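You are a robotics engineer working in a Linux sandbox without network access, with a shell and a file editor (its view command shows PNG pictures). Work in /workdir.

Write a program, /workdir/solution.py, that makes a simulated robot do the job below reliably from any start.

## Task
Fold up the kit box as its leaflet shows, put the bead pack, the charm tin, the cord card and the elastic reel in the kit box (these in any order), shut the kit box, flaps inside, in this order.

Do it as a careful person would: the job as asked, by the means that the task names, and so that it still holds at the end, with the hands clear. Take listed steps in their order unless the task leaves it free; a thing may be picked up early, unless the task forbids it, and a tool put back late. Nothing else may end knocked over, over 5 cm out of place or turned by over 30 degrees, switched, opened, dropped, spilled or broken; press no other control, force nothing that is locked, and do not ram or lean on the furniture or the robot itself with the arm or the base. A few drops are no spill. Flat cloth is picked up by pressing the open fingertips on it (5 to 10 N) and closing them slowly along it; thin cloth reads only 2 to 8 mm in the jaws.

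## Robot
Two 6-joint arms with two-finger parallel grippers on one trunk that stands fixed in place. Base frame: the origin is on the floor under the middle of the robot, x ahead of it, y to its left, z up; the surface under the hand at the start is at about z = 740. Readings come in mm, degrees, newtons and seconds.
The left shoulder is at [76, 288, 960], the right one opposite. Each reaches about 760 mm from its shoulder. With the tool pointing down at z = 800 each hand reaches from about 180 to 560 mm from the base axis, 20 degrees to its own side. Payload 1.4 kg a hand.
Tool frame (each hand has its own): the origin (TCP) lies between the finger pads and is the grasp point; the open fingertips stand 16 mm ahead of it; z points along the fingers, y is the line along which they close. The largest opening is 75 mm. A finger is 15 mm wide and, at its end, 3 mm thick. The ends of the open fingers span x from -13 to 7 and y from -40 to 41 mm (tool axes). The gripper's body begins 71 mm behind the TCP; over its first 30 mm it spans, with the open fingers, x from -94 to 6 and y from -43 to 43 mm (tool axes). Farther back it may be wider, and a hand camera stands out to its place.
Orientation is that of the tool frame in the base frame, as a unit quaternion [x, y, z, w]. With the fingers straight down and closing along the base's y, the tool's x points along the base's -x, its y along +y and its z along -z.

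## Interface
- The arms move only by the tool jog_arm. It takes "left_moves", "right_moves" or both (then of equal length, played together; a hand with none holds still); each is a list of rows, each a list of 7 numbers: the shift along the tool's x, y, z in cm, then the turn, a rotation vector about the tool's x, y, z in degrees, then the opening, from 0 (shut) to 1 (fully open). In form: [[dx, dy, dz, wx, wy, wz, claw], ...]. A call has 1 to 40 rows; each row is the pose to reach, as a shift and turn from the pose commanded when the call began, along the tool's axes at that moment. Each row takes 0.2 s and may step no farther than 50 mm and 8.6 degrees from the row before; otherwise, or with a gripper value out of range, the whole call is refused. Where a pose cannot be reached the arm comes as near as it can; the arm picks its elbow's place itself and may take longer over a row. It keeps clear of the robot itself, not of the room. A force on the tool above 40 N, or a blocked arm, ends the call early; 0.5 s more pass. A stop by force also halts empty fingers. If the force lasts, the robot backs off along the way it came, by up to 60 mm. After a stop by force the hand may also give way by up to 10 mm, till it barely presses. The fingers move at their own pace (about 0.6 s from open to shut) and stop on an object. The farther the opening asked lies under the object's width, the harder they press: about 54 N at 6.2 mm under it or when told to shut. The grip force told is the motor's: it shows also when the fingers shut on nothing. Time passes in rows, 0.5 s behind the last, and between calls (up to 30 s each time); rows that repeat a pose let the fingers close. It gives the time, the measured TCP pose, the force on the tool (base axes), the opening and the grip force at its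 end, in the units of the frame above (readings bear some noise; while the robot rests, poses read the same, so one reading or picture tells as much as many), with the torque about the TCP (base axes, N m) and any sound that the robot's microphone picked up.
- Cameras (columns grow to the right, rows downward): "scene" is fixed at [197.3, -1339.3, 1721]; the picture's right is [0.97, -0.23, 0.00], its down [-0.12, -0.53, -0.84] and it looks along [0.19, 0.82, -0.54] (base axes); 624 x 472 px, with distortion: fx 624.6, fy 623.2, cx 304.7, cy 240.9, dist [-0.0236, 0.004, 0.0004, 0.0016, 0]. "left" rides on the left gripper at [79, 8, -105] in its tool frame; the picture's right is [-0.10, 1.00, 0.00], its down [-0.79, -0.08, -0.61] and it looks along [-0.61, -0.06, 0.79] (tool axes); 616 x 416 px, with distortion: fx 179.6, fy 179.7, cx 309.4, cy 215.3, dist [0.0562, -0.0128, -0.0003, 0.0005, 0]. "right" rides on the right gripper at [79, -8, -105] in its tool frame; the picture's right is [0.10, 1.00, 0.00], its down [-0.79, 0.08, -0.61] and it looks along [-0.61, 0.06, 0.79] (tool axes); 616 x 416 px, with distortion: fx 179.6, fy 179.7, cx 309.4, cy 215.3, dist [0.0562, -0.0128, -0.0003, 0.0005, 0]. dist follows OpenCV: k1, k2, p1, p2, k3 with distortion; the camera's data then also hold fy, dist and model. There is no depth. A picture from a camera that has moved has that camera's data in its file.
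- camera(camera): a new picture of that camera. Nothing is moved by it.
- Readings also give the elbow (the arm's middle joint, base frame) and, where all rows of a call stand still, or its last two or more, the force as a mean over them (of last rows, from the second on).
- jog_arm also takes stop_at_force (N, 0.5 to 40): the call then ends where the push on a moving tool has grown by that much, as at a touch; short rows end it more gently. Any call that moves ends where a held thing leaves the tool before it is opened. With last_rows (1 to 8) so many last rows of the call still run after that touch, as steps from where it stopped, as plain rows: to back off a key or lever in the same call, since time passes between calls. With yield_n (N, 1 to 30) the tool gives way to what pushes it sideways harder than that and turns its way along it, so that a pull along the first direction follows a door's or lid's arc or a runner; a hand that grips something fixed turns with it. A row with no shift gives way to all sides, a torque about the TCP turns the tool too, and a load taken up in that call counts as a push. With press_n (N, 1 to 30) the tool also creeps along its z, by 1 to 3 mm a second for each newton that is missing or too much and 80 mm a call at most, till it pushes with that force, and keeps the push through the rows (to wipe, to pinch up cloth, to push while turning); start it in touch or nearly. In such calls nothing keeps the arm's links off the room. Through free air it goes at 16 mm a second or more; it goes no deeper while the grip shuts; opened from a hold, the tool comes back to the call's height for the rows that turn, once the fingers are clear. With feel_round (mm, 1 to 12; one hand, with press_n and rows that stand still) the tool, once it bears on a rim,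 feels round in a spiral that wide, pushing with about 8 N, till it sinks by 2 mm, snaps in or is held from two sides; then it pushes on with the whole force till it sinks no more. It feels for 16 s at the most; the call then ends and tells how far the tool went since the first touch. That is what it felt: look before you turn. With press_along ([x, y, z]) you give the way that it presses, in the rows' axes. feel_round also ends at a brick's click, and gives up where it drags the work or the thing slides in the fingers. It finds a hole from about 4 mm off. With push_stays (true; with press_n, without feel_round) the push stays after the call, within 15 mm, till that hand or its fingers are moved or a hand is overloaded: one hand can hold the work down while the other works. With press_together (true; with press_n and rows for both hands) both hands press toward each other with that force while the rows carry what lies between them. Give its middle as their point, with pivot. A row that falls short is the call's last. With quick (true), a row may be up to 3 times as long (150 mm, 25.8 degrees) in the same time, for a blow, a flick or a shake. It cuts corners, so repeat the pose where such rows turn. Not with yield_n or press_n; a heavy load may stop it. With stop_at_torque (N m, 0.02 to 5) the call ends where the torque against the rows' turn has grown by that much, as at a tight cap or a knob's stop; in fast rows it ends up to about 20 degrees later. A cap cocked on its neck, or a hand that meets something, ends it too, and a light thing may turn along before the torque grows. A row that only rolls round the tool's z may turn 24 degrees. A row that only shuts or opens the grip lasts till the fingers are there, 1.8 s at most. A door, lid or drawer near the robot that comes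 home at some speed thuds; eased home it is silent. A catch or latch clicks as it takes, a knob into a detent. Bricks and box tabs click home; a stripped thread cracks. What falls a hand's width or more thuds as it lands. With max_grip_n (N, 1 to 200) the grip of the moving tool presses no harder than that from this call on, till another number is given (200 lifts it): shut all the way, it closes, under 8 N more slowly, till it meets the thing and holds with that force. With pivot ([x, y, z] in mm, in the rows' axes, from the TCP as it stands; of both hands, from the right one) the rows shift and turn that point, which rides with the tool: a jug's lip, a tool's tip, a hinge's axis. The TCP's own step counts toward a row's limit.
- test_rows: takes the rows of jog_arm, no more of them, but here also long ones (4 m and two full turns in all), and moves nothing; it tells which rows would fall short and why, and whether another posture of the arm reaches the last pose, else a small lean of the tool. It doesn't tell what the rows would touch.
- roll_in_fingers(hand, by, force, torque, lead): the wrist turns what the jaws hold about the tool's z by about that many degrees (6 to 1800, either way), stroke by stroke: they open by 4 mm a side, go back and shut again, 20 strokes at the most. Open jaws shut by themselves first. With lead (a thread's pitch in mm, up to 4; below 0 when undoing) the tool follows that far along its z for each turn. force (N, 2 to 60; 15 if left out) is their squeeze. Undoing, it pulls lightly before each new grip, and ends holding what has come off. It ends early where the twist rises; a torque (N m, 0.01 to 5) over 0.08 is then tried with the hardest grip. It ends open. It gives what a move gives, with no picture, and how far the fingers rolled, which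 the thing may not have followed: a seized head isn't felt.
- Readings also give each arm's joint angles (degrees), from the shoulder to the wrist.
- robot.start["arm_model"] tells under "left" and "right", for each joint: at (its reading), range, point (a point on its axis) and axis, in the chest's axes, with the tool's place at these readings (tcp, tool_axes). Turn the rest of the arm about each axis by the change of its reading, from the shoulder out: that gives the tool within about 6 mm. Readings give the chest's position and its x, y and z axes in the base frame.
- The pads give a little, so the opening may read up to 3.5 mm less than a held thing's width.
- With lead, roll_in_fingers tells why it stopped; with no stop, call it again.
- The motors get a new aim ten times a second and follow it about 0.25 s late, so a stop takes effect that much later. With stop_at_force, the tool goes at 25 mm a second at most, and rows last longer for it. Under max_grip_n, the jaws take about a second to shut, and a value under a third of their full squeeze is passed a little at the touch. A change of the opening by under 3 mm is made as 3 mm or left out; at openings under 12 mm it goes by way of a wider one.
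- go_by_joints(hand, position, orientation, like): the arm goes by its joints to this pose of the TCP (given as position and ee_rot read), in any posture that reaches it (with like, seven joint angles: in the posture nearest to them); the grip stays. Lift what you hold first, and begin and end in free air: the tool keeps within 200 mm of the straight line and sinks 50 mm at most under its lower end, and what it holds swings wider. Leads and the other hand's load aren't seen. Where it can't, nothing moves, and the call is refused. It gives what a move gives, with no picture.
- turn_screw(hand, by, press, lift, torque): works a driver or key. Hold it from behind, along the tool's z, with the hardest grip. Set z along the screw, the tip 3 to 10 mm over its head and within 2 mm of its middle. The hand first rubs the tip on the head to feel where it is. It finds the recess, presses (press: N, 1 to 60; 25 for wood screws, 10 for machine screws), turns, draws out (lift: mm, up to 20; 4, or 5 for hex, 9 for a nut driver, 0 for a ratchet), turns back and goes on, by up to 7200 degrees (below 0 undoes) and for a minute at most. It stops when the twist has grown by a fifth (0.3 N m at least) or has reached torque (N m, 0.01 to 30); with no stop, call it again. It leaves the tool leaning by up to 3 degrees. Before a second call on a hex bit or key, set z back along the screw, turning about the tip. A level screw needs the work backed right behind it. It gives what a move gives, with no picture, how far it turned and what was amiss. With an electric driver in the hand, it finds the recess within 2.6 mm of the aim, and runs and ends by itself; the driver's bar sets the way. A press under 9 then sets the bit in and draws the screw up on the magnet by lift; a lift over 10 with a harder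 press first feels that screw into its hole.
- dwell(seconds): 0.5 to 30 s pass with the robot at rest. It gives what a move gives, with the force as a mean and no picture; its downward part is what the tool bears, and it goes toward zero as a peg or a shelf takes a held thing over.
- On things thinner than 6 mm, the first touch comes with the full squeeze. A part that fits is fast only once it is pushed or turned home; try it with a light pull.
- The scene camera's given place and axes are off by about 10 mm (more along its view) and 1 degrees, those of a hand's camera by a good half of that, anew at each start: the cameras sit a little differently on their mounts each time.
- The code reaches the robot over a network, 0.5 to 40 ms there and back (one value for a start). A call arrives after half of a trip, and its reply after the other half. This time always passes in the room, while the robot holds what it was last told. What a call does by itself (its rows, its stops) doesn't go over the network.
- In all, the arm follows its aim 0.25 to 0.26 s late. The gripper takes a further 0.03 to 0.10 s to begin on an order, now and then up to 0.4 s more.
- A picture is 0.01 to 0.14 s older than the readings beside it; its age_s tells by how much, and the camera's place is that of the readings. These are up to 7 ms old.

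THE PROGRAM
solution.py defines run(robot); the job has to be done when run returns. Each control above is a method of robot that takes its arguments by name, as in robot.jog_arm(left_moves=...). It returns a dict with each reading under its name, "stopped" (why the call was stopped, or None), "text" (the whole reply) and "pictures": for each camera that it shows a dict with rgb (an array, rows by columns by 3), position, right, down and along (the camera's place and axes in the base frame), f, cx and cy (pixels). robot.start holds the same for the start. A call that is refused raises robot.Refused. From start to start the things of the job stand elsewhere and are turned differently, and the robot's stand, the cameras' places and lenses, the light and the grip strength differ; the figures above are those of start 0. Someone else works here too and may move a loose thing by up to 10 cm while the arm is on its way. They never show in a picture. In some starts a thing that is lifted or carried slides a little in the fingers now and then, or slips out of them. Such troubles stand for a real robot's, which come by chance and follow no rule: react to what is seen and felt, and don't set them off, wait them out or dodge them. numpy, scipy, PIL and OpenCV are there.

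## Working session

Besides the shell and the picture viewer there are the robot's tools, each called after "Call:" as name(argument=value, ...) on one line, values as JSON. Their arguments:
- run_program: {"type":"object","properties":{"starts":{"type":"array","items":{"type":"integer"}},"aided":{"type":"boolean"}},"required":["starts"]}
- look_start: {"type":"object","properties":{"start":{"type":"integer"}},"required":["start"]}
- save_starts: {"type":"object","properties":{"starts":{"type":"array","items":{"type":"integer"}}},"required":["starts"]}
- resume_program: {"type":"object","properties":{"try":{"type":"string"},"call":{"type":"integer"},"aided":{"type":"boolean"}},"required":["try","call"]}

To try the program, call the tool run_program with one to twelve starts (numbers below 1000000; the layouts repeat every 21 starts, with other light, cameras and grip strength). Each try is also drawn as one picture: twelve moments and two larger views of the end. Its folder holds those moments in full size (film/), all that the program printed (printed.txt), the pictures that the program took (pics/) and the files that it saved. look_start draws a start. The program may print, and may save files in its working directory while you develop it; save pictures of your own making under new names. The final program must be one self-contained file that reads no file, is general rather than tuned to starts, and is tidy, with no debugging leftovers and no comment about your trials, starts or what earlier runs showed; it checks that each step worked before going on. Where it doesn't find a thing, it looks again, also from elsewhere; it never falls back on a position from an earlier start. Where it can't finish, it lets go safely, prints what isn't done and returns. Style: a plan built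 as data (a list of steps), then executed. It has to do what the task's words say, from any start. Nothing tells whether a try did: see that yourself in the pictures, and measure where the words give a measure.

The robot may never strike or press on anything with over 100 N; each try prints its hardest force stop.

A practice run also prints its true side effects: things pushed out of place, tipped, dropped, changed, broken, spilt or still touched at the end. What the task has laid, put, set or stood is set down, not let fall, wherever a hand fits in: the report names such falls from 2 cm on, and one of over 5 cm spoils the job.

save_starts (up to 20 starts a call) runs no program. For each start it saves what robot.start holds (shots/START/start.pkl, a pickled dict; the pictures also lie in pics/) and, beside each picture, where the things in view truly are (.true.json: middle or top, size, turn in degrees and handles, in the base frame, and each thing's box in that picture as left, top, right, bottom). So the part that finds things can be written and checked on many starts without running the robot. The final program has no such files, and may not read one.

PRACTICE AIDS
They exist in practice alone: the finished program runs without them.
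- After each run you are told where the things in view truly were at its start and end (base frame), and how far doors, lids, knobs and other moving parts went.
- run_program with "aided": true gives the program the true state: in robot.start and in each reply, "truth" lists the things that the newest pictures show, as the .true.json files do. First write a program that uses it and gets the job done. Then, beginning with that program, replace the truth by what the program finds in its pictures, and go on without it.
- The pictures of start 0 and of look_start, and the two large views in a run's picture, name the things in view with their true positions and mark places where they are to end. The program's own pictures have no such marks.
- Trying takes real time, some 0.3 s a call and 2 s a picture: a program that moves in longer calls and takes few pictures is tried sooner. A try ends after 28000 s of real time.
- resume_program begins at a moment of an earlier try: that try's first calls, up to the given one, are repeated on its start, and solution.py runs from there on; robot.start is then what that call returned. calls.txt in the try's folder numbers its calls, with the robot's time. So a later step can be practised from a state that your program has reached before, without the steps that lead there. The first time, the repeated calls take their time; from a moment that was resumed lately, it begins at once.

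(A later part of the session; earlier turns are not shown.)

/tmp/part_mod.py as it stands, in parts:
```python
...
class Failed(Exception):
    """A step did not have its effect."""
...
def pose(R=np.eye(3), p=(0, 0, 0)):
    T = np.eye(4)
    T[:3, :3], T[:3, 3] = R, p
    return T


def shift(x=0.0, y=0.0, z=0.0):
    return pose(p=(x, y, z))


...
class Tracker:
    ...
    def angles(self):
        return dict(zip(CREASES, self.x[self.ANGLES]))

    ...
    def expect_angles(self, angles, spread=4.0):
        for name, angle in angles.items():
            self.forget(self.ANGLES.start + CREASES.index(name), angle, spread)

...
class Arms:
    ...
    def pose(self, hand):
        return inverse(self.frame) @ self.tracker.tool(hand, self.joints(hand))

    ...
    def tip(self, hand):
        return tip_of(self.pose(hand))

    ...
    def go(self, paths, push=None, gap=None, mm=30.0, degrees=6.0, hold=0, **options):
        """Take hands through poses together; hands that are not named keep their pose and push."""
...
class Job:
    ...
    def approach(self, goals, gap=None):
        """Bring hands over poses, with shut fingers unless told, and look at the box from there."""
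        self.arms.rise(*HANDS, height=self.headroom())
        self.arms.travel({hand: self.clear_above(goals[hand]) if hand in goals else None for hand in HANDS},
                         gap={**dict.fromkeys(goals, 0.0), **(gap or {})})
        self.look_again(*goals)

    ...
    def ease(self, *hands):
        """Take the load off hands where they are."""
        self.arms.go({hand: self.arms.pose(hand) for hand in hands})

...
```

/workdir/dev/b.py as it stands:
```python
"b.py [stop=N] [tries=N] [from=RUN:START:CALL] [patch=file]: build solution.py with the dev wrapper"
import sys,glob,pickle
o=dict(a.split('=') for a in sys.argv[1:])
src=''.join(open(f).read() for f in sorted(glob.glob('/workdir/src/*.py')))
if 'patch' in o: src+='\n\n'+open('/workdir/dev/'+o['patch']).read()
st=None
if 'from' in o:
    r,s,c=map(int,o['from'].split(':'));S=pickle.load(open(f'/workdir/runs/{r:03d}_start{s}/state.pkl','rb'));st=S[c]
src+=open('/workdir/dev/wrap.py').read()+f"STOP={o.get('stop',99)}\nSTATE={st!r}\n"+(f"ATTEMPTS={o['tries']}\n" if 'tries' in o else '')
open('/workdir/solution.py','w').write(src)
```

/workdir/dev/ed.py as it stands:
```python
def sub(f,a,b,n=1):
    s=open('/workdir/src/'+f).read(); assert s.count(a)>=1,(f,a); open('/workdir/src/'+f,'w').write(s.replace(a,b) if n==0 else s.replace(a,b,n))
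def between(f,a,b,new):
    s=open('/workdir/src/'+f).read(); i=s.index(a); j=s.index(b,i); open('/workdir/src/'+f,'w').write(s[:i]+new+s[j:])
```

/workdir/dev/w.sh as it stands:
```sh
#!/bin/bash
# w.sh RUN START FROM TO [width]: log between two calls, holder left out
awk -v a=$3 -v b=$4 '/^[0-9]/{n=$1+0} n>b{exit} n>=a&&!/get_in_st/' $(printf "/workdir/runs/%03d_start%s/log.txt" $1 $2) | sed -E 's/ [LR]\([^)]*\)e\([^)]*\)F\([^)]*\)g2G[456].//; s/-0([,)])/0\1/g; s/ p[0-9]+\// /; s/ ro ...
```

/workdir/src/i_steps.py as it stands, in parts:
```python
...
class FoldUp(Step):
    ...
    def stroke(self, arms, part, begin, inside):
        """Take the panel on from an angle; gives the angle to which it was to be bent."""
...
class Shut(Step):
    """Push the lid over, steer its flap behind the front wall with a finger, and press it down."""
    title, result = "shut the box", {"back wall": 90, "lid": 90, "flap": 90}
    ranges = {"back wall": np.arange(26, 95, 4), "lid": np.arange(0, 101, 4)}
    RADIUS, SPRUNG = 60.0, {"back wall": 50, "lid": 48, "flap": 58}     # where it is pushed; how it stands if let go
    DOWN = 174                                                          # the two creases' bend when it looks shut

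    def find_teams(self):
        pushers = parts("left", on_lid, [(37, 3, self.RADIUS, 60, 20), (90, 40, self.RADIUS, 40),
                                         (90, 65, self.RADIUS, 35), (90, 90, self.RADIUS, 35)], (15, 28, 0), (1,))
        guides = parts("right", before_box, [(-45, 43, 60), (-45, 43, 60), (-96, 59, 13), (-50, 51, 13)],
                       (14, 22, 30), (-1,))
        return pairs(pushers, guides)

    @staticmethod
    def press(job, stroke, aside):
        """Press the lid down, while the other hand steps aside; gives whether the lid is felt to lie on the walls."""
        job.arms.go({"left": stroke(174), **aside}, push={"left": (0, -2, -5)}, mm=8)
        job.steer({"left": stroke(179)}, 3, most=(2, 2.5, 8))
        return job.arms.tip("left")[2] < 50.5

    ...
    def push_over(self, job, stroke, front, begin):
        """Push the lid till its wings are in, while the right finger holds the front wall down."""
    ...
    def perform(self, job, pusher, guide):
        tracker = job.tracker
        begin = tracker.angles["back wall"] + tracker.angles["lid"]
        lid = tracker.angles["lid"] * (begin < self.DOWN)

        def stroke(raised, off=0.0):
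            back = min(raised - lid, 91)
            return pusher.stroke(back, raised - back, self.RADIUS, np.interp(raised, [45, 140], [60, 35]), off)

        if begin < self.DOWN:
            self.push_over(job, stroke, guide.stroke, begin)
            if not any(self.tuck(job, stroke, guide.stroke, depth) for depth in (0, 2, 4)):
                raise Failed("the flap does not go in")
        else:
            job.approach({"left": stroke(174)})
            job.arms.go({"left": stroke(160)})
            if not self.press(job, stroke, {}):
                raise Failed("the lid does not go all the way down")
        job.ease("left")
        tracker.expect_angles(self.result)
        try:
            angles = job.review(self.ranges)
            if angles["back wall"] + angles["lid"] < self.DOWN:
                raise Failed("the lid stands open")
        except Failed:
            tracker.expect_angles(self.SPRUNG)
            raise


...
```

```bash
cd /workdir && python3 dev/tucks.py 87 | head -40; sed -n '/    def go(/,/    def rise/p' src/d_motion.py
```

```text
087:205 0 ['28', '14'] s=157 flap=110 tip=-46 Ly,z=[ 9. 72.] R=[-48.  48.] F=[5. 3.] box=0 rows=21 maxs=159 OK
087:300 0 ['28', '22'] s=163 flap=93 tip=-56 Ly,z=[ 8. 67.] R=[-48.  57.] F=[4. 4.] box=4 rows=17 maxs=163 --- 163
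087:300 1 ['28', '22'] s=156 flap=111 tip=-40 Ly,z=[ 9. 70.] R=[-48.  50.] F=[3. 1.] box=-8 rows=21 maxs=162 OK
087:301 0 ['28', '22'] s=159 flap=103 tip=-51 Ly,z=[ 9. 71.] R=[-50.  49.] F=[3. 1.] box=0 rows=22 maxs=159 OK
087:302 0 ['28', '22'] s=163 flap=109 tip=-45 Ly,z=[ 8. 64.] R=[-50.  50.] F=[4. 3.] box=0 rows=21 maxs=163 OK
087:303 0 ['28', '22'] s=159 flap=94 tip=-52 Ly,z=[13. 70.] R=[-50.  50.] F=[3. 1.] box=0 rows=23 maxs=160 OK
087:304 0 ['28', '22'] s=158 flap=97 tip=-52 Ly,z=[12. 71.] R=[-49.  50.] F=[4. 3.] box=0 rows=22 maxs=158 OK
087:305 0 ['28', '14'] s=162 flap=109 tip=-46 Ly,z=[ 7. 64.] R=[-50.  51.] F=[4. 2.] box=0 rows=21 maxs=162 OK
087:306 0 ['28', '22'] s=155 flap=104 tip=-47 Ly,z=[12. 72.] R=[-49.  53.] F=[3. 1.] box=0 rows=21 maxs=166 OK
087:307 0 ['28', '22'] s=165 flap=105 tip=-48 Ly,z=[ 6. 62.] R=[-50.  49.] F=[4. 3.] box=0 rows=21 maxs=165 OK
087:308 0 ['28', '22'] s=155 flap=102 tip=-48 Ly,z=[10. 71.] R=[-50.  51.] F=[3. 2.] box=0 rows=22 maxs=160 OK
087:309 0 ['28', '22'] s=164 flap=75 tip=-65 Ly,z=[ 9. 66.] R=[-57.  55.] F=[2. 0.] box=0 rows=19 maxs=165 --- 165
087:309 1 ['28', '22'] s=163 flap=77 tip=-62 Ly,z=[11. 71.] R=[-44.  55.] F=[2. 1.] box=13 rows=20 maxs=165 --- 177
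087:309 2 ['28', '22'] s=162 flap=89 tip=-55 Ly,z=[ 9. 71.] R=[-44.  54.] F=[4. 4.] box=9 rows=22 maxs=164 --- 162
087:310 0 ['15', '14'] s=159 flap=105 tip=-50 Ly,z=[ 8. 69.] R=[-50.  49.] F=[4. 3.] box=2 rows=21 maxs=159 OK
    def go(self, paths, push=None, gap=None, mm=30.0, degrees=6.0, hold=0, **options):
        """Take hands through poses together; hands that are not named keep their pose and push."""
        paths = {h: list(path) if isinstance(path, list) else [path] for h, path in paths.items()}
        count = max(map(len, paths.values()))
        paths = {h: [self.aim(h)] + path + path[-1:] * (count - len(path)) for h, path in paths.items()}
        rows = {h: [] for h in paths}
        for k in range(count):
            n = max(steps_between(path[k], path[k + 1], mm, degrees) for path in paths.values())
            for h, path in paths.items():
                rows[h] += [self.frame @ blend(path[k], path[k + 1], (i + 1) / n) for i in range(n)]
        self.run({h: self.joints_near(h, poses) for h, poses in rows.items()}, push, gap, hold, **options)

    def run(self, routes, push=None, gap=None, hold=0, gradually=False, **options):
        """Follow rows of joint angles, leading each joint by its friction and by the load it is to bear."""
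        commands = {}
        for hand, route in routes.items():
            arm, commands[hand] = self.arm[hand], []
            wanted = self.frame[:3, :3] @ (push or {}).get(hand, np.zeros(3))
            before, arm.gap = arm.gap, float(np.clip((gap or {}).get(hand, arm.gap), 0, OPENING))
            for i, q in enumerate(list(route) + [route[-1]] * hold):
                arm.push = wanted if i or len(route) + hold == 1 else (arm.push + wanted) / 2
                arm.push = arm.push / max(strain(hand, q, arm.push), norm(arm.push) / arm.most, 1.0)
                lead = give(hand, q, arm.push)[0]
                arm.sliding = np.clip(arm.sliding + 4 * (q - arm.target) + (lead - arm.lead), -1, 1)
                arm.target, arm.lead = q, lead
                command = q + arm.sliding * FRICTION + (1 + FLEX) * lead
                command[2] = max(command[2], FOREARM_BEND + 4)
                to_go = gradually * max(1 - (i + 1) / len(route), 0) * (before - arm.gap)
                commands[hand].append((tool_at(hand, np.clip(command, *(LIMITS + (0.5, -0.5)).T)),
                                       arm.gap + JAW_STEP * int(to_go / JAW_STEP)))
        self.send([dict(zip(commands, row)) for row in zip(*commands.values())], options)

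    def send(self, todo, options):
        """Jog through commanded poses and openings, in calls and steps of the size that the robot takes."""
        def jog(hand, T, gap):
            D = inverse(self.arm[hand].sent) @ T
            return [*map(float, D[:3, 3] / 10), *map(float, rotation_vector(D[:3, :3])), gap / OPENING]

        while todo:
            rows, last = [], {h: self.arm[h].sent for h in todo[0]}
            for row in todo:
                n = max(steps_between(last[h], T, 48, 8.4) for h, (T, _) in row.items())
                rows += [{h: (blend(last[h], T, (i + 1) / n), gap) for h, (T, gap) in row.items()} for i in range(n)]
                last = {h: T for h, (T, _) in row.items()}
            batch, todo = rows[:40], rows[40:]
            moves = {f"{hand}_moves": [jog(hand, *row[hand]) for row in batch] for hand in last}
            try:
                self.reply = self.robot.jog_arm(**moves, **options)
            except self.robot.Refused as refusal:
                self.halt(refusal)
            text, stopped = self.reply["text"], self.reply["stopped"]
            self.heard += "".join(line for line in text.splitlines() if line.startswith("heard"))
            if stopped and "row" in stopped and ("left the tool" in stopped or self.overloaded(stopped)):
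                done = int(stopped.split("row ")[1].split()[0])
                resting = {h: (arm.sent, arm.gap) for h, arm in self.arm.items()}
                todo = [{**resting, **row} for row in batch[min(done, len(batch) - 1):] + todo]
                if hand := self.overloaded(stopped):
                    todo = self.push_less(hand, todo)
                self.get_in_step()
            elif stopped or "out of reach" in text:
                self.halt(stopped or "a pose was out of reach")
            else:
                for hand, (T, _) in batch[-1].items():
                    self.arm[hand].sent = T

    def overloaded(self, stopped):
        """The hand, if any, that was stopped by its own push on the card and may go on more gently."""
        return next((hand for hand, arm in self.arm.items() if f"({hand} hand)" in stopped and norm(arm.push) > 4
                     and arm.overloads < 2 and "left the tool" not in stopped and "other arm" not in stopped), None)

    def push_less(self, hand, rows):
        """Commanded rows with a fifth less of a hand's push."""
        arm = self.arm[hand]
        rows = [{**row, hand: (tool_at(hand, joints_for(hand, row[hand][0]) - 0.2 * arm.lead), row[hand][1])}
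                for row in rows]
        arm.push, arm.lead = 0.8 * arm.push, 0.8 * arm.lead
        arm.most, arm.overloads = norm(arm.push), arm.overloads + 1
        return rows

    def halt(self, reason):
        self.get_in_step()
        self.arm = {hand: Arm(arm.sent, joints_for(hand, arm.sent), arm.gap if self.laden(hand) else self.gap(hand))
                    for hand, arm in self.arm.items()}
        raise Failed(reason)

    def get_in_step(self):
        """After a stop the robot's command is known only roughly; a move by the joints sets it anew."""
        for hand in HANDS:
            self.arm[hand].sent = read_tool(self.reply, hand)
            try:
                self.reply = self.robot.go_by_joints(
                    hand=hand, position=list(self.reply[f"{hand}_position"]),
                    orientation=list(self.reply[f"{hand}_ee_rot"]), like=list(self.reply[f"{hand}_joint angles"]))
            except self.robot.Refused as refusal:
                print(f"the {hand} arm is out of step: {refusal}")

    def rise(self, *hands, height=110.0, gap=None):
```

```bash
cd /workdir && cat > /tmp/ed1.py <<'EOF'
import sys; sys.path.insert(0,'dev')
from ed import *
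between('i_steps.py','    def tuck(self, job, stroke, front, depth):','    def push_over(self','''    @staticmethod
    def lower(job, stroke, front, depth):
        """Slide the flap down the right finger, which stands at this depth; gives whether the lid sank past the wall."""
        arms, steer = job.arms, partial(job.steer, most=(4, 7, 9))
        arms.go({"left": stroke(154)}, push={"left": (0, -0.5, -1.5)}, mm=5)
        for _ in range(5):
            steer({"left": stroke(154), "right": front(depth, 51, 13)})
            if arms.tip("right")[1] > depth - 3:
                break
        for raised in (158, 162, 166, 169, 171, 171):
            steer({"left": stroke(raised), "right": front(depth - 1, 51, 13)})
            if arms.tip("left")[2] < 62.5:
                return True
        return False

    def tuck(self, job, stroke, front):
        """Sweep the flap in, letting the lid up so that the flap clears the wall; gives whether the lid went home."""
        arms, steer = job.arms, partial(job.steer, most=(4, 7, 9))
        arms.go({"left": stroke(157), "right": front(-98, 59, 13)}, push={"left": (0, -1, -2)}, mm=8)
        steer({"left": stroke(158), "right": front(-94, 59, 13)}, 2)
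        for raised, y, z, more in ((158, -78, 59, 0), (157, -72, 56, 0.4), (155, -66, 54, 0.6), (154, -60, 52, 0.6),
                                   (154, -55, 51, 0.5)):
            steer({"left": stroke(raised), "right": front(y, z, 13)}, ahead={"right": more * Y})
        sunk = any(self.lower(job, stroke, front, depth) for depth in (-48, -44, -40))
        return sunk and self.press(job, stroke, {"right": front(-80, 56, 13)})

''')
EOF
cat dev/ed.py; bash dev/w.sh 87 309 584 760 170
```

```text
def sub(f,a,b,n=1):
    s=open('/workdir/src/'+f).read(); assert s.count(a)>=1,(f,a); open('/workdir/src/'+f,'w').write(s.replace(a,b) if n==0 else s.replace(a,b,n))
def between(f,a,b,new):
    s=open('/workdir/src/'+f).read(); i=s.index(a); j=s.index(b,i); open('/workdir/src/'+f,'w').write(s[:i]+new+s[j:])
584 tuck/steer L(4,10,74)e(4,2,5)F(0,0,-2) R(1,-53,48)e(1,-7,-3)F(0,3,2) lid=75 flap=78 box(0,8,0;-0;t0)
585 tuck/steer L(4,11,74)e(4,2,6)F(0,0,-2) R(1,-51,48)e(1,-5,-3)F(0,4,2) flap=81 box(1,9,0;-0;t0)
586 tuck/steer L(5,12,76)e(5,4,8)F(0,0,-2) R(2,-47,50)e(2,-1,-1)F(0,4,3) lid=73 flap=87 box(1,9,0;-0;t0)
587 tuck/steer L(5,12,76)e(5,5,12)F(-1,-1,-3) R(2,-46,49)e(2,1,-2)F(0,4,3) box(1,9,0;-0;t0)
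588 tuck/steer L(5,12,77)e(5,6,16)F(-1,-2,-4) R(2,-46,49)e(2,1,-2)F(0,4,4) box(2,9,0;-0;t0)
589 tuck/steer L(5,9,71)e(5,5,13)F(-1,-3,-7) R(2,-44,54)e(2,3,3)F(0,4,4) wt=85 iw=94 lid=77 flap=89 box(1,9,0;-0;t0)
590 tuck/steer L(6,9,72)e(6,5,16)F(-1,-3,-9) R(2,-43,57)e(2,4,6)F(0,4,3) box(1,9,0;-0;t0)
591 tuck/steer L(5,9,72)e(5,5,16)F(-1,-4,-9) R(2,-43,58)e(2,4,7)F(0,3,2) box(1,9,0;-0;t0)
592 tuck/steer L(5,8,72)e(5,3,17)F(-2,-5,-9) R(1,-44,56)e(1,3,5)F(-1,3,1) bw=87 box(1,9,0;-0;t0)
   FAILED the flap does not go in
593 let_go L(7,9,72)e(2,1,0) R(2,-46,56)e(1,-3,0) bw=85 box(1,8,0;-0;t0)
594 let_go/rise L(7,9,219)e(1,0,-2) R(3,-50,215)e(1,-4,-6) box(1,8,0;-0;t0)
597 review/rise L(6,11,222)e(-1,2,2) R(3,-50,221)e(1,0,0) lbe=89 box(1,8,0;-0;t0)
   look@599 ok n2 fit74,104 place(513,10,-15) off(0,2,0;-0.8)
   scanned bw=86(85) lid=100(78)
   team@599 [('l', [28, 1]), ('r', [22, -1])] margin 9
600 approach/travel L(-1,5,102)e(-1,1,-1) R(-66,-336,199)e(2,0,2)
   look@601 BAD n1 fit31,135 place(513,10,-15) 
   look@601 BAD n1 fit24,142 place(513,10,-15) 
   look@601 BAD n1 fit17,198 place(513,10,-15) 
   look@601 BAD n1 fit20,189 place(513,10,-15) 
   look@601 BAD n1 fit18,164 place(513,10,-15) 
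602 view/rise L(-1,5,102)e(0,0,-1)
603 view/travel L(-189,178,158)e(-4,-1,-2)g75 R(-103,-213,161)e(-1,0,1)g75
   look@605 ok n2 fit85,95 place(512,12,-15) off(2,-2,0;0.1)
606 look/travel L(0,2,104)e(-2,0,1) R(-67,-339,198)e(-2,0,1)
607 p2250 L(-2,9,66)e(-2,1,0)
608 press L(2,0,67)e(2,-3,14)F(0,-2,-5) MOVED  pack(3,-7) MOVED  card(5,-7) MOVED m tin(6,-6) box(5,-6,0;-0;t0)
609 press/steer L(3,0,68)e(3,-3,21)F(0,-1,-7) box(5,-6,0;-0;t0)
610 press/steer L(3,0,68)e(3,-3,21)F(0,-1,-8) box(5,-6,0;-0;t0)
611 press/steer L(3,0,67)e(3,-3,20)F(0,0,-8) box(5,-6,0;-0;t0)
   FAILED the lid does not go all the way down
612 let_go L(2,0,66)e(-1,0,-1) R(-70,-339,199)e(-2,0,1) box(5,-7,0;-0;t0)
613 let_go/rise L(-1,1,101)e(-4,1,-2) box(5,-7,0;-0;t0)
616 review/rise L(-2,0,102)e(-1,-1,-2) box(5,-7,0;-0;t0)
   look@618 ok n2 fit69,83 place(514,6,-16) off(2,-1,0;0.7)
   scanned bw=90(85) lid=72(78)
   team@618 [('l', [28, 1]), ('r', [30, -1])] margin 7
619 approach/rise L(-5,5,135)e(1,-1,-2)
620 approach/travel L(-1,97,137)e(-1,0,0) R(-2,-45,133)e(-2,0,-4)
   look@622 ok n2 fit55,77 place(515,6,-16) off(-1,0,0;-0.1)
623 push_over L(-1,83,103)e(-1,1,0) R(-4,-44,52)e(-4,1,0) flap=88 MOVED  pack(3,7) MOVED  card(3,9) MOVED m tin(3,8) box(0,10,0;-0;t0)
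624 push_over R(-4,-43,46)e(-4,2,3)F(0,1,-8) flap=90 box(1,13,0;-0;t0)
625 push_over L(-1,12,78)e(-1,0,0) R(-4,-43,46)e(-4,2,3)F(0,1,-8) box(1,13,0;-0;t0)
626 push_over/follow L(-7,13,67)e(-7,-5,-6)F(0,-1,-1) R(-4,-43,46)e(-4,2,3)F(0,1,-8) box(1,13,0;-0;t0)
627 push_over L(-7,12,67)e(-7,-5,-5)F(0,-1,-2) R(-2,-43,51)e(-2,2,3) flap=88 box(1,13,0;-0;t0)
628 push_over/steer L(-7,14,66)e(-7,-3,-5)F(0,0,-2) R(-3,-48,51)e(-3,-1,-3)F(0,-1,0) box(1,13,0;-0;t0)
629 push_over/steer L(-4,17,66)e(-4,0,-6)F(1,0,-1) R(-1,-49,54)e(-1,-2,0)F(0,0,0) box(1,13,0;-0;t0)
630 push_over L(-4,17,66)e(-4,1,-6)F(1,0,-1) R(3,-101,65)e(3,-1,1)F(0,0,0) box(1,13,0;-0;t0)
631 <genexpr>/tuck L(-4,18,66)e(-4,1,-6)F(1,0,-1) R(-1,-99,56)e(-1,-1,-3) box(1,13,0;-0;t0)
632 <genexpr>/tuck L(-4,15,66)e(-4,2,-3)F(0,-1,-2) box(1,13,0;-0;t0)
633 tuck/steer L(-3,11,66)e(-3,0,-1)F(0,-1,-2) R(2,-92,60)e(2,2,1)F(0,0,0) box(1,10,0;-0;t0)
634 tuck/steer L(-3,11,66)e(-3,0,-1)F(0,-1,-1) R(1,-92,59)e(1,2,0)F(0,0,0) box(2,10,0;-0;t0)
635 tuck/steer L(-3,10,66)e(-3,-2,-2)F(0,-1,-1) R(0,-80,57)e(0,-2,-2)F(0,0,0) box(3,9,0;-0;t0)
636 tuck/steer L(-2,10,66)e(-2,-2,-2)F(1,-1,-1) R(1,-71,58)e(1,1,2)F(0,0,1) box(3,9,0;-0;t0)
637 tuck/steer L(0,10,67)e(0,-2,-1)F(1,-1,-1) R(-3,-62,55)e(-3,4,1)F(0,1,0) box(3,9,0;-0;t0)
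638 tuck/steer L(1,11,67)e(1,-1,-1)F(1,0,0) R(0,-55,53)e(0,5,1)F(0,1,0) box(3,9,0;-0;t0)
639 tuck/steer L(2,12,67)e(2,0,-1)F(1,0,0) R(0,-51,52)e(0,4,1)F(0,1,0) box(3,9,0;-0;t0)
640 tuck/steer L(2,12,67)e(2,0,-1)F(1,0,0) R(0,-50,49)e(0,0,-2)F(0,0,0) box(3,9,0;-0;t0)
641 tuck/steer L(3,9,68)e(3,2,3)F(1,0,0) R(0,-49,51)e(0,2,0)F(0,0,0) box(3,9,0;-0;t0)
642 tuck/steer L(4,8,67)e(4,3,6)F(0,-1,-1) R(-1,-51,49)e(-1,0,-2)F(0,0,0) box(3,9,0;-0;t0)
643 tuck/steer L(5,7,67)e(5,2,10)F(0,-1,-1) R(-1,-52,49)e(-1,-1,-2)F(0,0,0) MOVED  card(2,-4) MOVED m tin(2,-4) box(3,7,0;-0;t0)
644 tuck/steer L(6,6,67)e(6,2,12)F(0,-1,-3) R(1,-50,50)e(1,1,-1)F(0,0,1) MOVED  pack(2,-4) box(4,7,0;-0;t0)
645 tuck/steer L(6,6,68)e(6,2,12)F(0,-2,-5) R(2,-49,51)e(2,2,0)F(0,0,1) box(4,7,0;-0;t0)
646 tuck/steer L(7,6,68)e(7,2,13)F(0,-2,-6) R(2,-49,51)e(2,2,0)F(0,0,1) box(4,7,0;-0;t0)
647 <genexpr>/tuck L(7,6,68)e(7,2,13)F(0,-2,-6) R(-1,-97,56)e(-1,1,-3) box(4,7,0;-0;t0)
648 <genexpr>/tuck L(3,9,68)e(3,-4,-1)F(0,-1,-2) box(3,7,0;-0;t0)
649 tuck/steer L(3,9,67)e(3,-2,0)F(0,0,-2) R(4,-90,63)e(4,4,4)F(0,0,1) box(3,7,0;-0;t0)
650 tuck/steer L(3,9,67)e(3,-2,0)F(0,0,-2) R(1,-93,59)e(1,1,0)F(0,0,0) box(3,7,0;-0;t0)
651 tuck/steer L(2,10,67)e(2,-2,-1)F(0,0,-2) R(-2,-82,54)e(-2,-4,-5)F(0,0,0) box(3,7,0;-0;t0)
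```

```bash
cd /workdir && cat dev/tucks.py; for s in 302 304 306; do grep -n "tuck/" runs/087_start$s/log.txt | cut -d: -f2- | cut -c1-150 | tail -n +7; echo; done
```

```text
"one line per tuck: state when the sweep ends, and how it went"
import re,glob,sys,numpy as np
c=lambda a:np.cos(np.radians(a));s_=lambda a:np.sin(np.radians(a))
for r in sys.argv[1:]:
    for d in sorted(glob.glob(f'runs/{int(r):03d}_start*')):
        try: L=open(d+'/log.txt').read().split('\n')
        except: continue
        A={};T=[];on=False;team=''
        for l in L:
            if l.startswith('== 15'): on=True
            if l.startswith('   team'): team=re.findall(r"\[(\d+), -?1\]",l)
            if not re.match(r'\d+ ',l): continue
            A.update({k:float(v) for k,v in re.findall(r' (\w+)=(-?\d+)',l)})
            if not on or not re.search('tuck|press',l[:30]): continue
            g=lambda p:(lambda m:np.array(m[1].split(','),float) if m else None)(re.search(p,l))
            row=dict(n=int(l.split()[0]),L=g(r'L\(([-\d,]+)\)'),R=g(r'R\(([-\d,]+)\)'),box=g(r'box\(([-\d,]+);'),A=dict(A),l=l,F=g(r'R\([-\d,]+\)e\([-\d,]+\)F\(([-\d,]+)\)'))
            if row['R'] is not None and row['R'][1]<-95 and 'steer' not in l: T.append([])
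            if T: T[-1].append(row)
        for k,t in enumerate(T[:3]):
            S=[x for x in t if 'steer' in x['l'] and x['R'] is not None and x['R'][1]>-62]
            if not S: print(d[5:],k,'short');continue
            tip=lambda A:64+43*c(A['bw'])+117*c(A['bw']+A['lid'])+35*c(A['bw']+A['lid']+A['flap'])
            S=[x for x in S if x['A']['bw']+x['A']['lid']<167] or S[:1]
            b=max(S,key=lambda x:tip(x['A']));E=t[-1]['A']
            print(d[5:].replace('_start',':'),k,team,f"s={b['A']['bw']+b['A']['lid']:.0f} flap={b['A']['flap']:.0f} tip={tip(b['A']):.0f} Ly,z={b['L'][1:] if b['L'] is not None else ''} R={b['R'][1:]} F={b['F'][1:] if b['F'] is not None else ''} box={b['box'][1] if b['box'] is not None else 0:.0f} rows={len(t)} maxs={max(x['A']['bw']+x['A']['lid'] for x in S):.0f}",'OK' if E['bw']+E['lid']>178 else f"--- {E['bw']+E['lid']:.0f}")
504 tuck/steer L(2,11,72)e(2,3,4)F(0,0,-1) R(0,-57,51)e(0,-2,-0)F(0,4,3) bw=88 lid=67 flap=92
505 tuck/steer L(2,12,72)e(2,3,4)F(0,0,-1) R(1,-52,49)e(1,-2,-2)F(0,4,3) flap=102
506 tuck/steer L(3,12,73)e(3,5,8)F(-1,-1,-2) R(1,-51,49)e(1,0,-2)F(0,4,3)
507 tuck/steer L(2,8,64)e(2,2,4)F(-1,-2,-4) R(1,-50,50)e(1,1,-1)F(0,4,3) lid=75 flap=109
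508 tuck/steer L(2,9,58)e(2,4,1)F(-1,-2,-6) R(0,-52,50)e(0,-1,-1)F(0,4,4) bw=86 lbe=89 lid=84 flap=96
509 tuck/press L(-4,3,46)e(-4,0,-6)F(0,-2,-5) R(0,-80,54)e(0,0,-2) lid=95 flap=85 MOVED  card(-4,1) MOVED m tin(-4,1) MOVED  reel(-4,1) box(-4,-1,0;0;

490 tuck/steer L(2,11,70)e(2,2,2)F(-1,0,-0) R(-1,-56,50)e(-1,-1,-1)F(0,3,2) bw=88 flap=87 box(1,3,0;-0;t0)
491 tuck/steer L(2,11,70)e(2,3,2)F(-1,0,-0) R(-1,-53,49)e(-1,-3,-2)F(0,3,2) flap=93 box(1,3,0;-0;t0)
492 tuck/steer L(2,12,71)e(2,4,2)F(-1,0,-0) R(0,-51,50)e(0,-1,-1)F(0,4,3) flap=94 box(1,3,0;-0;t0)
493 tuck/steer L(3,12,71)e(3,5,7)F(-1,-1,-1) R(0,-49,50)e(0,2,-1)F(0,4,3) flap=97 MOVED  card(4,1)
494 tuck/steer L(4,12,72)e(4,7,12)F(-1,-2,-3) R(1,-50,50)e(1,1,-1)F(0,4,3) box(2,2,0;-0;t0)
495 tuck/steer L(1,5,55)e(1,0,-2)F(-1,-3,-5) R(0,-52,47)e(0,-1,-4)F(0,4,3) bw=90 lid=83 flap=95 box(1,3,0;-0;t0)
496 tuck/press L(-3,1,44)e(-3,-3,-8)F(0,-2,-5) R(0,-83,54)e(0,-3,-2) lid=94 flap=86 MOVED  card(-6,-1) box(-3,-1,0;-0;t0)

504 tuck/steer L(4,11,72)e(4,3,4)F(0,0,1) R(2,-52,53)e(2,3,2)F(0,3,2) lid=67 flap=99
505 tuck/steer L(4,12,72)e(4,3,4)F(0,0,1) R(2,-49,53)e(2,1,2)F(0,3,1) flap=104
506 tuck/steer L(4,11,71)e(4,4,7)F(-1,-1,-0) R(1,-50,51)e(1,1,-0)F(0,3,1)
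507 tuck/steer L(4,8,69)e(4,2,9)F(-1,-2,-2) R(1,-56,47)e(1,-5,-4)F(0,3,1) bw=90 flap=99
508 tuck/steer L(3,5,61)e(3,1,3)F(-1,-2,-4) R(-1,-55,47)e(-1,-4,-4)F(0,3,2) lid=76
509 tuck/press L(-5,0,44)e(-5,-3,-8)F(0,-2,-5) R(1,-81,55)e(1,-1,-1) lid=94 flap=86 MOVED  pack(-6,1) MOVED  card(-6,0) MOVED m tin(-5,0) MOVED  reel(
```

```bash
cd /workdir && cat > /tmp/ed1.py <<'EOF'
import sys; sys.path.insert(0,'dev')
from ed import *
between('i_steps.py','    def tuck(self, job, stroke, front, depth):','    def push_over(self','''    @staticmethod
    def lower(job, stroke, front, depth):
        """Slide the flap down the right finger, held at this depth; gives whether the lid sank."""
        arms, steer = job.arms, partial(job.steer, most=(4, 7, 9))
        arms.go({"left": stroke(154)}, push={"left": (0, -0.5, -1.5)}, mm=5)
        for _ in range(5):
            steer({"left": stroke(154), "right": front(depth, 51, 13)})
            if arms.tip("right")[1] > depth - 3:
                break
        for raised in (160, 165, 169, 171, 171, 171):
            steer({"left": stroke(raised), "right": front(depth - 1, 51, 13)})
            if arms.tip("right")[1] < -59:
                break
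            if arms.tip("left")[2] < 62.5:
                return True
        return False

    def tuck(self, job, stroke, front):
        """Sweep the flap in, letting the lid up so that the flap clears the wall; gives whether the lid went home."""
        arms, steer = job.arms, partial(job.steer, most=(4, 7, 9))
        arms.go({"left": arms.pose("left"), "right": front(-98, 59, 13)}, push={"left": (0, -1, -2)}, mm=12)
        arms.go({"left": stroke(157)}, push={"left": (0, -1, -2)}, mm=5)
        steer({"left": stroke(158), "right": front(-94, 59, 13)}, 2)
        for raised, y, z, more in ((158, -78, 59, 0), (157, -72, 56, 0.4), (155, -66, 54, 0.6), (154, -60, 52, 0.6),
                                   (154, -55, 51, 0.5)):
            steer({"left": stroke(raised), "right": front(y, z, 13)}, ahead={"right": more * Y})
        sunk = any(self.lower(job, stroke, front, depth) for depth in (-48, -44, -40))
        return sunk and self.press(job, stroke, {"right": front(-80, 56, 13)})

''')
sub('i_steps.py','''    DOWN = 174                                                          # the two creases' bend when it looks shut
''','''    AJAR, DOWN = 148, 174                                               # the two creases' bend: wings in; looks shut
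''')
between('i_steps.py','''        tracker = job.tracker
        begin = tracker.angles["back wall"]''','''        job.ease("left")
        tracker.expect_angles(self.result)''','''        tracker, front = job.tracker, guide.stroke
        begin = tracker.angles["back wall"] + tracker.angles["lid"]
        lid = tracker.angles["lid"] * (begin < self.AJAR)

        def stroke(raised, off=0.0):
            back = min(raised - lid, 91)
            return pusher.stroke(back, raised - back, self.RADIUS, np.interp(raised, [45, 140], [60, 35]), off)

        if begin < self.AJAR:
            self.push_over(job, stroke, front, begin)
        else:
            ready = {"left": stroke(self.AJAR), "right": front(-100, 64, 45)}
            job.approach(ready)
            job.arms.go(ready, mm=15)
        home = begin >= self.DOWN and self.press(job, stroke, {})
        if not (home or any(self.tuck(job, stroke, front) for _ in range(2))):
            raise Failed("the flap does not go in")
''')
EOF
python3 /tmp/ed1.py && sed -n '/^class Shut/,/^PLAN/p' src/i_steps.py && python3 dev/b.py from=87:309:516
```

```text
class Shut(Step):
    """Push the lid over, steer its flap behind the front wall with a finger, and press it down."""
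    title, result = "shut the box", {"back wall": 90, "lid": 90, "flap": 90}
    ranges = {"back wall": np.arange(26, 95, 4), "lid": np.arange(0, 101, 4)}
    RADIUS, SPRUNG = 60.0, {"back wall": 50, "lid": 48, "flap": 58}     # where it is pushed; how it stands if let go
    AJAR, DOWN = 148, 174                                               # the two creases' bend: wings in; looks shut

    def find_teams(self):
        pushers = parts("left", on_lid, [(37, 3, self.RADIUS, 60, 20), (90, 40, self.RADIUS, 40),
                                         (90, 65, self.RADIUS, 35), (90, 90, self.RADIUS, 35)], (15, 28, 0), (1,))
        guides = parts("right", before_box, [(-45, 43, 60), (-45, 43, 60), (-96, 59, 13), (-50, 51, 13)],
                       (14, 22, 30), (-1,))
        return pairs(pushers, guides)

    @staticmethod
    def press(job, stroke, aside):
        """Press the lid down, while the other hand steps aside; gives whether the lid is felt to lie on the walls."""
        job.arms.go({"left": stroke(174), **aside}, push={"left": (0, -2, -5)}, mm=8)
        job.steer({"left": stroke(179)}, 3, most=(2, 2.5, 8))
        return job.arms.tip("left")[2] < 50.5

    @staticmethod
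    def lower(job, stroke, front, depth):
        """Slide the flap down the right finger, held at this depth; gives whether the lid sank."""
        arms, steer = job.arms, partial(job.steer, most=(4, 7, 9))
        arms.go({"left": stroke(154)}, push={"left": (0, -0.5, -1.5)}, mm=5)
        for _ in range(5):
            steer({"left": stroke(154), "right": front(depth, 51, 13)})
            if arms.tip("right")[1] > depth - 3:
                break
        for raised in (160, 165, 169, 171, 171, 171):
            steer({"left": stroke(raised), "right": front(depth - 1, 51, 13)})
            if arms.tip("right")[1] < -59:
                break
            if arms.tip("left")[2] < 62.5:
                return True
        return False

    def tuck(self, job, stroke, front):
        """Sweep the flap in, letting the lid up so that the flap clears the wall; gives whether the lid went home."""
        arms, steer = job.arms, partial(job.steer, most=(4, 7, 9))
        arms.go({"left": arms.pose("left"), "right": front(-98, 59, 13)}, push={"left": (0, -1, -2)}, mm=12)
        arms.go({"left": stroke(157)}, push={"left": (0, -1, -2)}, mm=5)
        steer({"left": stroke(158), "right": front(-94, 59, 13)}, 2)
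        for raised, y, z, more in ((158, -78, 59, 0), (157, -72, 56, 0.4), (155, -66, 54, 0.6), (154, -60, 52, 0.6),
                                   (154, -55, 51, 0.5)):
            steer({"left": stroke(raised), "right": front(y, z, 13)}, ahead={"right": more * Y})
        sunk = any(self.lower(job, stroke, front, depth) for depth in (-48, -44, -40))
        return sunk and self.press(job, stroke, {"right": front(-80, 56, 13)})

    def push_over(self, job, stroke, front, begin):
        """Push the lid till its wings are in, while the right finger holds the front wall down."""
        def contact(raised):
            return tip_of(stroke(raised)), unit(tip_of(stroke(raised + 4)) - tip_of(stroke(raised - 4)))

        arms, behind = job.arms, stroke(begin, 14)
        job.approach({"left": shift(y=85) @ behind, "right": front(-45, 43, 60)})
        arms.go({"left": shift(y=70, z=25) @ behind, "right": front(-45, 52, 60)})
        arms.go({"right": front(-45, 43, 60)}, push={"right": (0, 1, -12)}, mm=5, hold=2)
        arms.go({"left": behind}, mm=15)
        job.tracker.expect_angles(self.SPRUNG)
        if job.follow("left", stroke, contact, lambda raised: 2.0, begin, 153, step=15) < 145:
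            raise Failed("the wings do not go in")
        arms.go({"left": stroke(154), "right": front(-45, 48, 60)}, push={"left": (0, -1.2, -2.5)})
        job.steer({"left": stroke(154), "right": front(-47, 54, 60)}, 2)
        arms.go({"right": [front(-75, 60, 60), front(-100, 64, 45)]}, mm=12, push={"right": arms.push("right")})

    def perform(self, job, pusher, guide):
        tracker, front = job.tracker, guide.stroke
        begin = tracker.angles["back wall"] + tracker.angles["lid"]
        lid = tracker.angles["lid"] * (begin < self.AJAR)

        def stroke(raised, off=0.0):
            back = min(raised - lid, 91)
            return pusher.stroke(back, raised - back, self.RADIUS, np.interp(raised, [45, 140], [60, 35]), off)

        if begin < self.AJAR:
            self.push_over(job, stroke, front, begin)
        else:
            ready = {"left": stroke(self.AJAR), "right": front(-100, 64, 45)}
            job.approach(ready)
            job.arms.go(ready, mm=15)
        home = begin >= self.DOWN and self.press(job, stroke, {})
        if not (home or any(self.tuck(job, stroke, front) for _ in range(2))):
            raise Failed("the flap does not go in")
        job.ease("left")
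        tracker.expect_angles(self.result)
        try:
            angles = job.review(self.ranges)
            if angles["back wall"] + angles["lid"] < self.DOWN:
                raise Failed("the lid stands open")
        except Failed:
            tracker.expect_angles(self.SPRUNG)
            raise


PLAN = [
```

```bash
cd /workdir && cat > /tmp/ed1.py <<'EOF'
import sys; sys.path.insert(0,'dev')
from ed import *
sub('i_steps.py','''        arms.go({"left": arms.pose("left"), "right": front(-98, 59, 13)}, push={"left": (0, -1, -2)}, mm=12)
        arms.go({"left": stroke(157)}, push={"left": (0, -1, -2)}, mm=5)
''','''        arms.go({"left": stroke(157)}, push={"left": (0, -1, -2)}, mm=5)
        arms.go({"right": front(-98, 59, 13)}, mm=12)
''')
EOF
python3 /tmp/ed1.py && python3 dev/b.py from=87:309:516
```

```text
(no output)
```

Call:
resume_program(try="087_start309", call=516, aided=true)

```text
start 309: the program ran to its end; ended at 904 s after 51 calls; force stops 0; side effects: none; picture: runs/088_start309/film.png
truly, at the start (base frame, mm): kit box middle [427.0, 132.0, 741.0], turned 17.0 degrees; bead pack middle [628.0, -192.0, 754.0], turned 95.0 degrees; kit box inside top [427.0, 133.0, 743.0], turned 17.0 degrees; charm tin middle [558.0, -198.0, 754.0], turned 95.0 degrees; cord card middle [484.0, -205.0, 754.0], turned 95.0 degrees; elastic reel middle [409.0, -211.0, 754.0], turned 95.0 degrees; kit box left side middle [314.0, 97.0, 741.0], turned to 0.0 degrees (shut 90.0, open 0.0); beige goods board middle [519.0, -202.0, 743.0], turned 95.0 degrees; kit box left back ear middle [290.0, 178.0, 741.0], turned to 0.0 degrees (shut 90.0, open 0.0); kit box left front ear middle [340.0, 13.0, 741.0], turned to -0.0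 degrees (shut 90.0, open 0.0); kit box left lid wing middle [274.0, 262.0, 741.0], turned to 0.0 degrees (shut 90.0, open 0.0); kit box back wall middle [402.0, 214.0, 741.0], turned to -0.0 degrees (shut 90.0, open 0.0); kit box front wall middle [453.0, 50.0, 741.0], turned to -0.0 degrees (shut 90.0, open 0.0); kit box wall top middle [460.0, 26.0, 741.0], turned to -0.0 degrees (shut 90.0, open 0.0); kit box inner wall middle [467.0, 3.0, 741.0], turned to -0.0 degrees (shut 90.0, open 0.0); kit box lid middle [378.0, 291.0, 741.0], turned to -0.0 degrees (shut 90.0, open 0.0)
truly, at the end (base frame, mm): kit box middle [512.0, 2.0, 741.0], turned -16.0 degrees; kit box inside top [513.0, 4.0, 743.0], turned -16.0 degrees; kit box lid middle [514.0, 9.0, 781.0], turned to 95.6 degrees (shut 90.0, open 0.0); kit box wall top middle [496.0, -56.0, 785.0], turned to 83.6 degrees (shut 90.0, open 0.0); kit box inner wall middle [497.0, -53.0, 764.0], turned to 95.4 degrees (shut 90.0, open 0.0); kit box front wall middle [495.0, -60.0, 763.0], turned to 89.3 degrees (shut 90.0, open 0.0); kit box back wall middle [530.0, 65.0, 763.0], turned to 87.3 degrees (shut 90.0, open 0.0); kit box lid flap middle [498.0, -48.0, 761.0], turned to 83.9 degrees (shut 90.0, open 0.0); kit box left lid wing middle [428.0, 32.0, 766.0], turned to 98.8 degrees (shut 90.0, open 0.0); kit box left back ear middle [460.0, 81.0, 763.0], turned to 89.5 degrees (shut 90.0, open 0.0); kit box left side middle [419.0, 29.0, 763.0], turned to 89.7 degrees (shut 90.0, open 0.0); kit box right side middle [605.0, -24.0, 763.0], turned to 89.8 degrees (shut 90.0, open 0.0); beige goods board middle [521.0, -201.0, 743.0], turned 95.0 degrees; box leaflet middle [838.0, 118.0, 873.0], turned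 -79.0 degrees
truly, parts that move: kit box left side turns from 90 (shut) to 0 (open) degrees: 0 at the start, 0 to 140 on the way, 89.7 at the end; kit box left back ear turns from 90 (shut) to 0 (open) degrees: 0 at the start, -11.8 to 172 on the way, 89.5 at the end; kit box left front ear turns from 90 (shut) to 0 (open) degrees: -0 at the start, -11.8 to 164.9 on the way, 89.5 at the end; kit box left lid wing turns from 90 (shut) to 0 (open) degrees: 0 at the start, 0 to 165.3 on the way, 98.8 at the end; kit box back wall turns from 90 (shut) to 0 (open) degrees: -0 at the start, -0.2 to 90.6 on the way, 87.3 at the end; kit box front wall turns from 90 (shut) to 0 (open) degrees: -0 at the start, -0 to 90.8 on the way, 89.3 at the end; kit box wall top turns from 90 (shut) to 0 (open) degrees: -0 at the start, -0 to 98.6 on the way, 83.6 at the end; kit box inner wall turns from 90 (shut) to 0 (open) degrees: -0 at the start, -0 to 110.2 on the way, 95.4 at the end
```

```bash
cd /workdir && cut -c1-170 runs/088_start309/log.txt | tail -42
```

```text
526 push_over/follow L(0,72,104)e(0,-2,0)F(0,-2,1) R(-2,-46,44)e(-2,-1,1)F(0,1,-10) bw=83 lid=5
527 push_over/follow L(2,54,102)e(2,2,-1)F(0,-1,0) R(-2,-46,44)e(-2,-1,1)F(0,1,-10) bw=91 lid=9
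528 push_over/follow L(3,45,96)e(3,6,-3)F(0,-2,-0) R(-2,-46,44)e(-2,-1,1)F(0,1,-10) lid=20
529 push_over/follow L(3,31,93)e(3,2,-1)F(0,-3,-1) R(-3,-45,44)e(-3,0,1)F(0,2,-10) lid=35
530 push_over/follow L(0,16,83)e(0,-2,-1)F(0,-4,-2) R(-3,-45,44)e(-3,0,1)F(0,2,-10) lid=53
531 push_over/follow L(0,9,72)e(0,-2,-1)F(0,-3,-3) R(-3,-45,44)e(-3,0,1)F(0,1,-10) lid=66
532 p2254/push_over L(0,8,72)e(0,-2,-0)F(0,-1,-2) R(-3,-47,43)e(-3,-2,-5)
533 push_over/steer L(0,9,72)e(0,-1,-0)F(0,-1,-2) R(-4,-50,48)e(-4,-3,-6)F(0,1,1) flap=50
534 push_over/steer L(0,9,73)e(0,-1,0)F(0,-1,-2) R(-4,-50,51)e(-4,-3,-3)F(0,2,1)
535 p2254/push_over L(0,9,73)e(0,-1,0)F(0,-1,-2) R(4,-89,77)e(4,11,13)F(0,2,1) rbe=90 flap=48
536 <genexpr>/tuck L(0,7,68)e(0,-1,-2)F(0,-1,-2) R(4,-89,77)e(4,11,13)F(0,2,1) lid=70
537 <genexpr>/tuck L(0,7,68)e(0,-1,-2)F(0,-1,-2) R(0,-100,58)e(0,-2,-1)
538 tuck/steer L(0,7,67)e(0,-1,-1)F(0,-1,-2) R(1,-94,58)e(1,0,-1)F(0,0,0)
539 tuck/steer L(0,7,67)e(0,-1,-1)F(0,-1,-2) R(1,-93,58)e(1,1,-1)F(0,0,0)
540 tuck/steer L(0,7,67)e(0,-1,-1)F(0,0,-1) R(2,-78,60)e(2,0,1)F(0,0,1)
541 tuck/steer L(0,8,67)e(0,-1,-2)F(0,0,-1) R(1,-75,55)e(1,-3,-1)F(0,0,0) flap=57
542 tuck/steer L(0,9,68)e(0,0,-3)F(0,0,-1) R(1,-68,53)e(1,-2,-1)F(0,1,1) flap=70
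543 tuck/steer L(1,12,72)e(1,2,-0)F(0,0,-1) R(1,-59,55)e(1,1,3)F(0,2,1) bw=87 flap=84
544 tuck/steer L(1,12,73)e(1,2,1)F(0,0,-0) R(1,-53,54)e(1,2,3)F(0,3,0) flap=93
545 <genexpr>/lower L(1,12,73)e(1,2,1)F(0,0,-2) R(1,-53,54)e(1,2,3)F(0,3,0)
546 lower/steer L(1,12,73)e(1,2,1)F(0,-1,-2) R(1,-48,51)e(1,0,0)F(0,2,-0) bw=84 lid=73 flap=98
547 lower/steer L(1,12,72)e(1,4,5)F(0,-1,-2) R(2,-48,51)e(2,1,-0)F(0,2,-0)
548 lower/steer L(2,8,70)e(2,2,9)F(0,-2,-2) R(1,-52,47)e(1,-3,-4)F(0,2,-0) bw=88
549 lower/steer L(1,5,59)e(1,0,1)F(0,-2,-4) R(-2,-52,46)e(-2,-3,-5)F(0,3,1) lid=85 flap=93
550 tuck/press L(-2,2,48)e(-2,-2,-5)F(0,-2,-5) R(0,-78,53)e(0,2,-3) lid=94 flap=86
551 press/steer L(-2,1,48)e(-2,-2,1)F(0,-2,-4)
552 press/steer L(-2,1,48)e(-2,-2,1)F(0,-1,-4)
553 press/steer L(-2,2,48)e(-2,-2,1)F(0,-1,-4)
554 p2262/ease L(-3,1,48)e(0,-1,-0)
555 review/rise L(-5,-2,103)e(-2,-3,-1) R(1,-77,103)e(1,1,-1) flap=84
   look@557 ok n2 fit65,67 place(510,5,-16) off(2,0,0;-0.1)
558 view/rise L(-4,-3,105)e(0,-2,0) R(4,-79,105)e(1,-1,-1)
559 view/travel L(-184,183,158)e(1,1,-2)g75 R(-99,-210,162)e(-2,-1,2)g75
   look@561 ok n2 fit54,61 place(509,6,-16) off(1,-1,0;0.1)
562 look/travel L(-2,0,101)e(-2,0,-2) R(1,-78,104)e(-1,1,0)
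   scanned bw=90(87) lid=92(96)
563 <module>/let_go L(-2,-2,101)e(1,-2,-0) R(2,-77,103)e(1,1,-0)
564 let_go/rise L(-2,-2,102)e(0,0,-1)
565 let_go/get_in_st
566 let_go/get_in_st
567 <module>/rise L(-1,-2,167)e(0,-1,-3) R(3,-77,169)e(1,0,-1)
== end @567 904s real 117s {'LS': 89.7, 'lbe': 89.5, 'lfe': 89.5, 'lw': 98.8, 'bw': 87.3, 'fw': 89.3, 'wt': 83.6, 'iw': 95.4, 'lid': 95.6, 'rbe': 90.0, 'rw': 95.7, 'flap'
```

```bash
cd /workdir && cat > dev/p9.py <<'EOF'
_po = Shut.push_over
_errs = [-11]
def _push_over(self, job, stroke, front, begin):
    _po(self, job, stroke, front, begin)
    if _errs:
        job.arms.frame = job.arms.frame @ shift(y=_errs.pop())
Shut.push_over = _push_over
EOF
python3 dev/b.py from=87:309:516 patch=p9.py
```

```text
(no output)
```

Call:
resume_program(try="087_start309", call=516, aided=true)

```text
start 309: the program ran to its end; ended at 896 s after 46 calls; force stops 0; side effects: none; picture: runs/089_start309/film.png
truly, at the start (base frame, mm): kit box middle [427.0, 132.0, 741.0], turned 17.0 degrees; bead pack middle [628.0, -192.0, 754.0], turned 95.0 degrees; kit box inside top [427.0, 133.0, 743.0], turned 17.0 degrees; charm tin middle [558.0, -198.0, 754.0], turned 95.0 degrees; cord card middle [484.0, -205.0, 754.0], turned 95.0 degrees; elastic reel middle [409.0, -211.0, 754.0], turned 95.0 degrees; kit box left side middle [314.0, 97.0, 741.0], turned to 0.0 degrees (shut 90.0, open 0.0); beige goods board middle [519.0, -202.0, 743.0], turned 95.0 degrees; kit box left back ear middle [290.0, 178.0, 741.0], turned to 0.0 degrees (shut 90.0, open 0.0); kit box left front ear middle [340.0, 13.0, 741.0], turned to -0.0 degrees (shut 90.0, open 0.0); kit box left lid wing middle [274.0, 262.0, 741.0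], turned to 0.0 degrees (shut 90.0, open 0.0); kit box back wall middle [402.0, 214.0, 741.0], turned to -0.0 degrees (shut 90.0, open 0.0); kit box front wall middle [453.0, 50.0, 741.0], turned to -0.0 degrees (shut 90.0, open 0.0); kit box wall top middle [460.0, 26.0, 741.0], turned to -0.0 degrees (shut 90.0, open 0.0); kit box inner wall middle [467.0, 3.0, 741.0], turned to -0.0 degrees (shut 90.0, open 0.0); kit box lid middle [378.0, 291.0, 741.0], turned to -0.0 degrees (shut 90.0, open 0.0)
truly, at the end (base frame, mm): kit box middle [508.0, -5.0, 741.0], turned -16.0 degrees; kit box inside top [508.0, -3.0, 743.0], turned -16.0 degrees; kit box lid middle [509.0, 1.0, 781.0], turned to 95.5 degrees (shut 90.0, open 0.0); kit box wall top middle [491.0, -64.0, 785.0], turned to 82.8 degrees (shut 90.0, open 0.0); kit box front wall middle [490.0, -67.0, 763.0], turned to 89.4 degrees (shut 90.0, open 0.0); kit box inner wall middle [492.0, -60.0, 764.0], turned to 96.3 degrees (shut 90.0, open 0.0); kit box back wall middle [525.0, 57.0, 763.0], turned to 87.7 degrees (shut 90.0, open 0.0); kit box lid flap middle [493.0, -56.0, 761.0], turned to 84.0 degrees (shut 90.0, open 0.0); kit box left lid wing middle [423.0, 24.0, 765.0], turned to 98.3 degrees (shut 90.0, open 0.0); kit box left back ear middle [455.0, 73.0, 763.0], turned to 89.4 degrees (shut 90.0, open 0.0); kit box left side middle [415.0, 21.0, 763.0], turned to 89.7 degrees (shut 90.0, open 0.0); kit box right side middle [600.0, -32.0, 763.0], turned to 89.8 degrees (shut 90.0, open 0.0); beige goods board middle [521.0, -201.0, 743.0], turned 95.0 degrees; box leaflet middle [838.0, 118.0, 873.0], turned -79.0 degrees
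truly, parts that move: kit box left side turns from 90 (shut) to 0 (open) degrees: 0 at the start, 0 to 89.7 on the way, 89.7 at the end; kit box left back ear turns from 90 (shut) to 0 (open) degrees: 0 at the start, 0 to 92.1 on the way, 89.4 at the end; kit box left front ear turns from 90 (shut) to 0 (open) degrees: -0 at the start, -0 to 89.5 on the way, 89.5 at the end; kit box left lid wing turns from 90 (shut) to 0 (open) degrees: 0 at the start, 0 to 98.8 on the way, 98.3 at the end; kit box back wall turns from 90 (shut) to 0 (open) degrees: -0 at the start, -0 to 90.6 on the way, 87.7 at the end; kit box front wall turns from 90 (shut) to 0 (open) degrees: -0 at the start, -0 to 90.6 on the way, 89.4 at the end; kit box wall top turns from 90 (shut) to 0 (open) degrees: -0 at the start, -0 to 82.8 on the way, 82.8 at the end; kit box inner wall turns from 90 (shut) to 0 (open) degrees: -0 at the start, -0 to 97.7 on the way, 96.3 at the end
```

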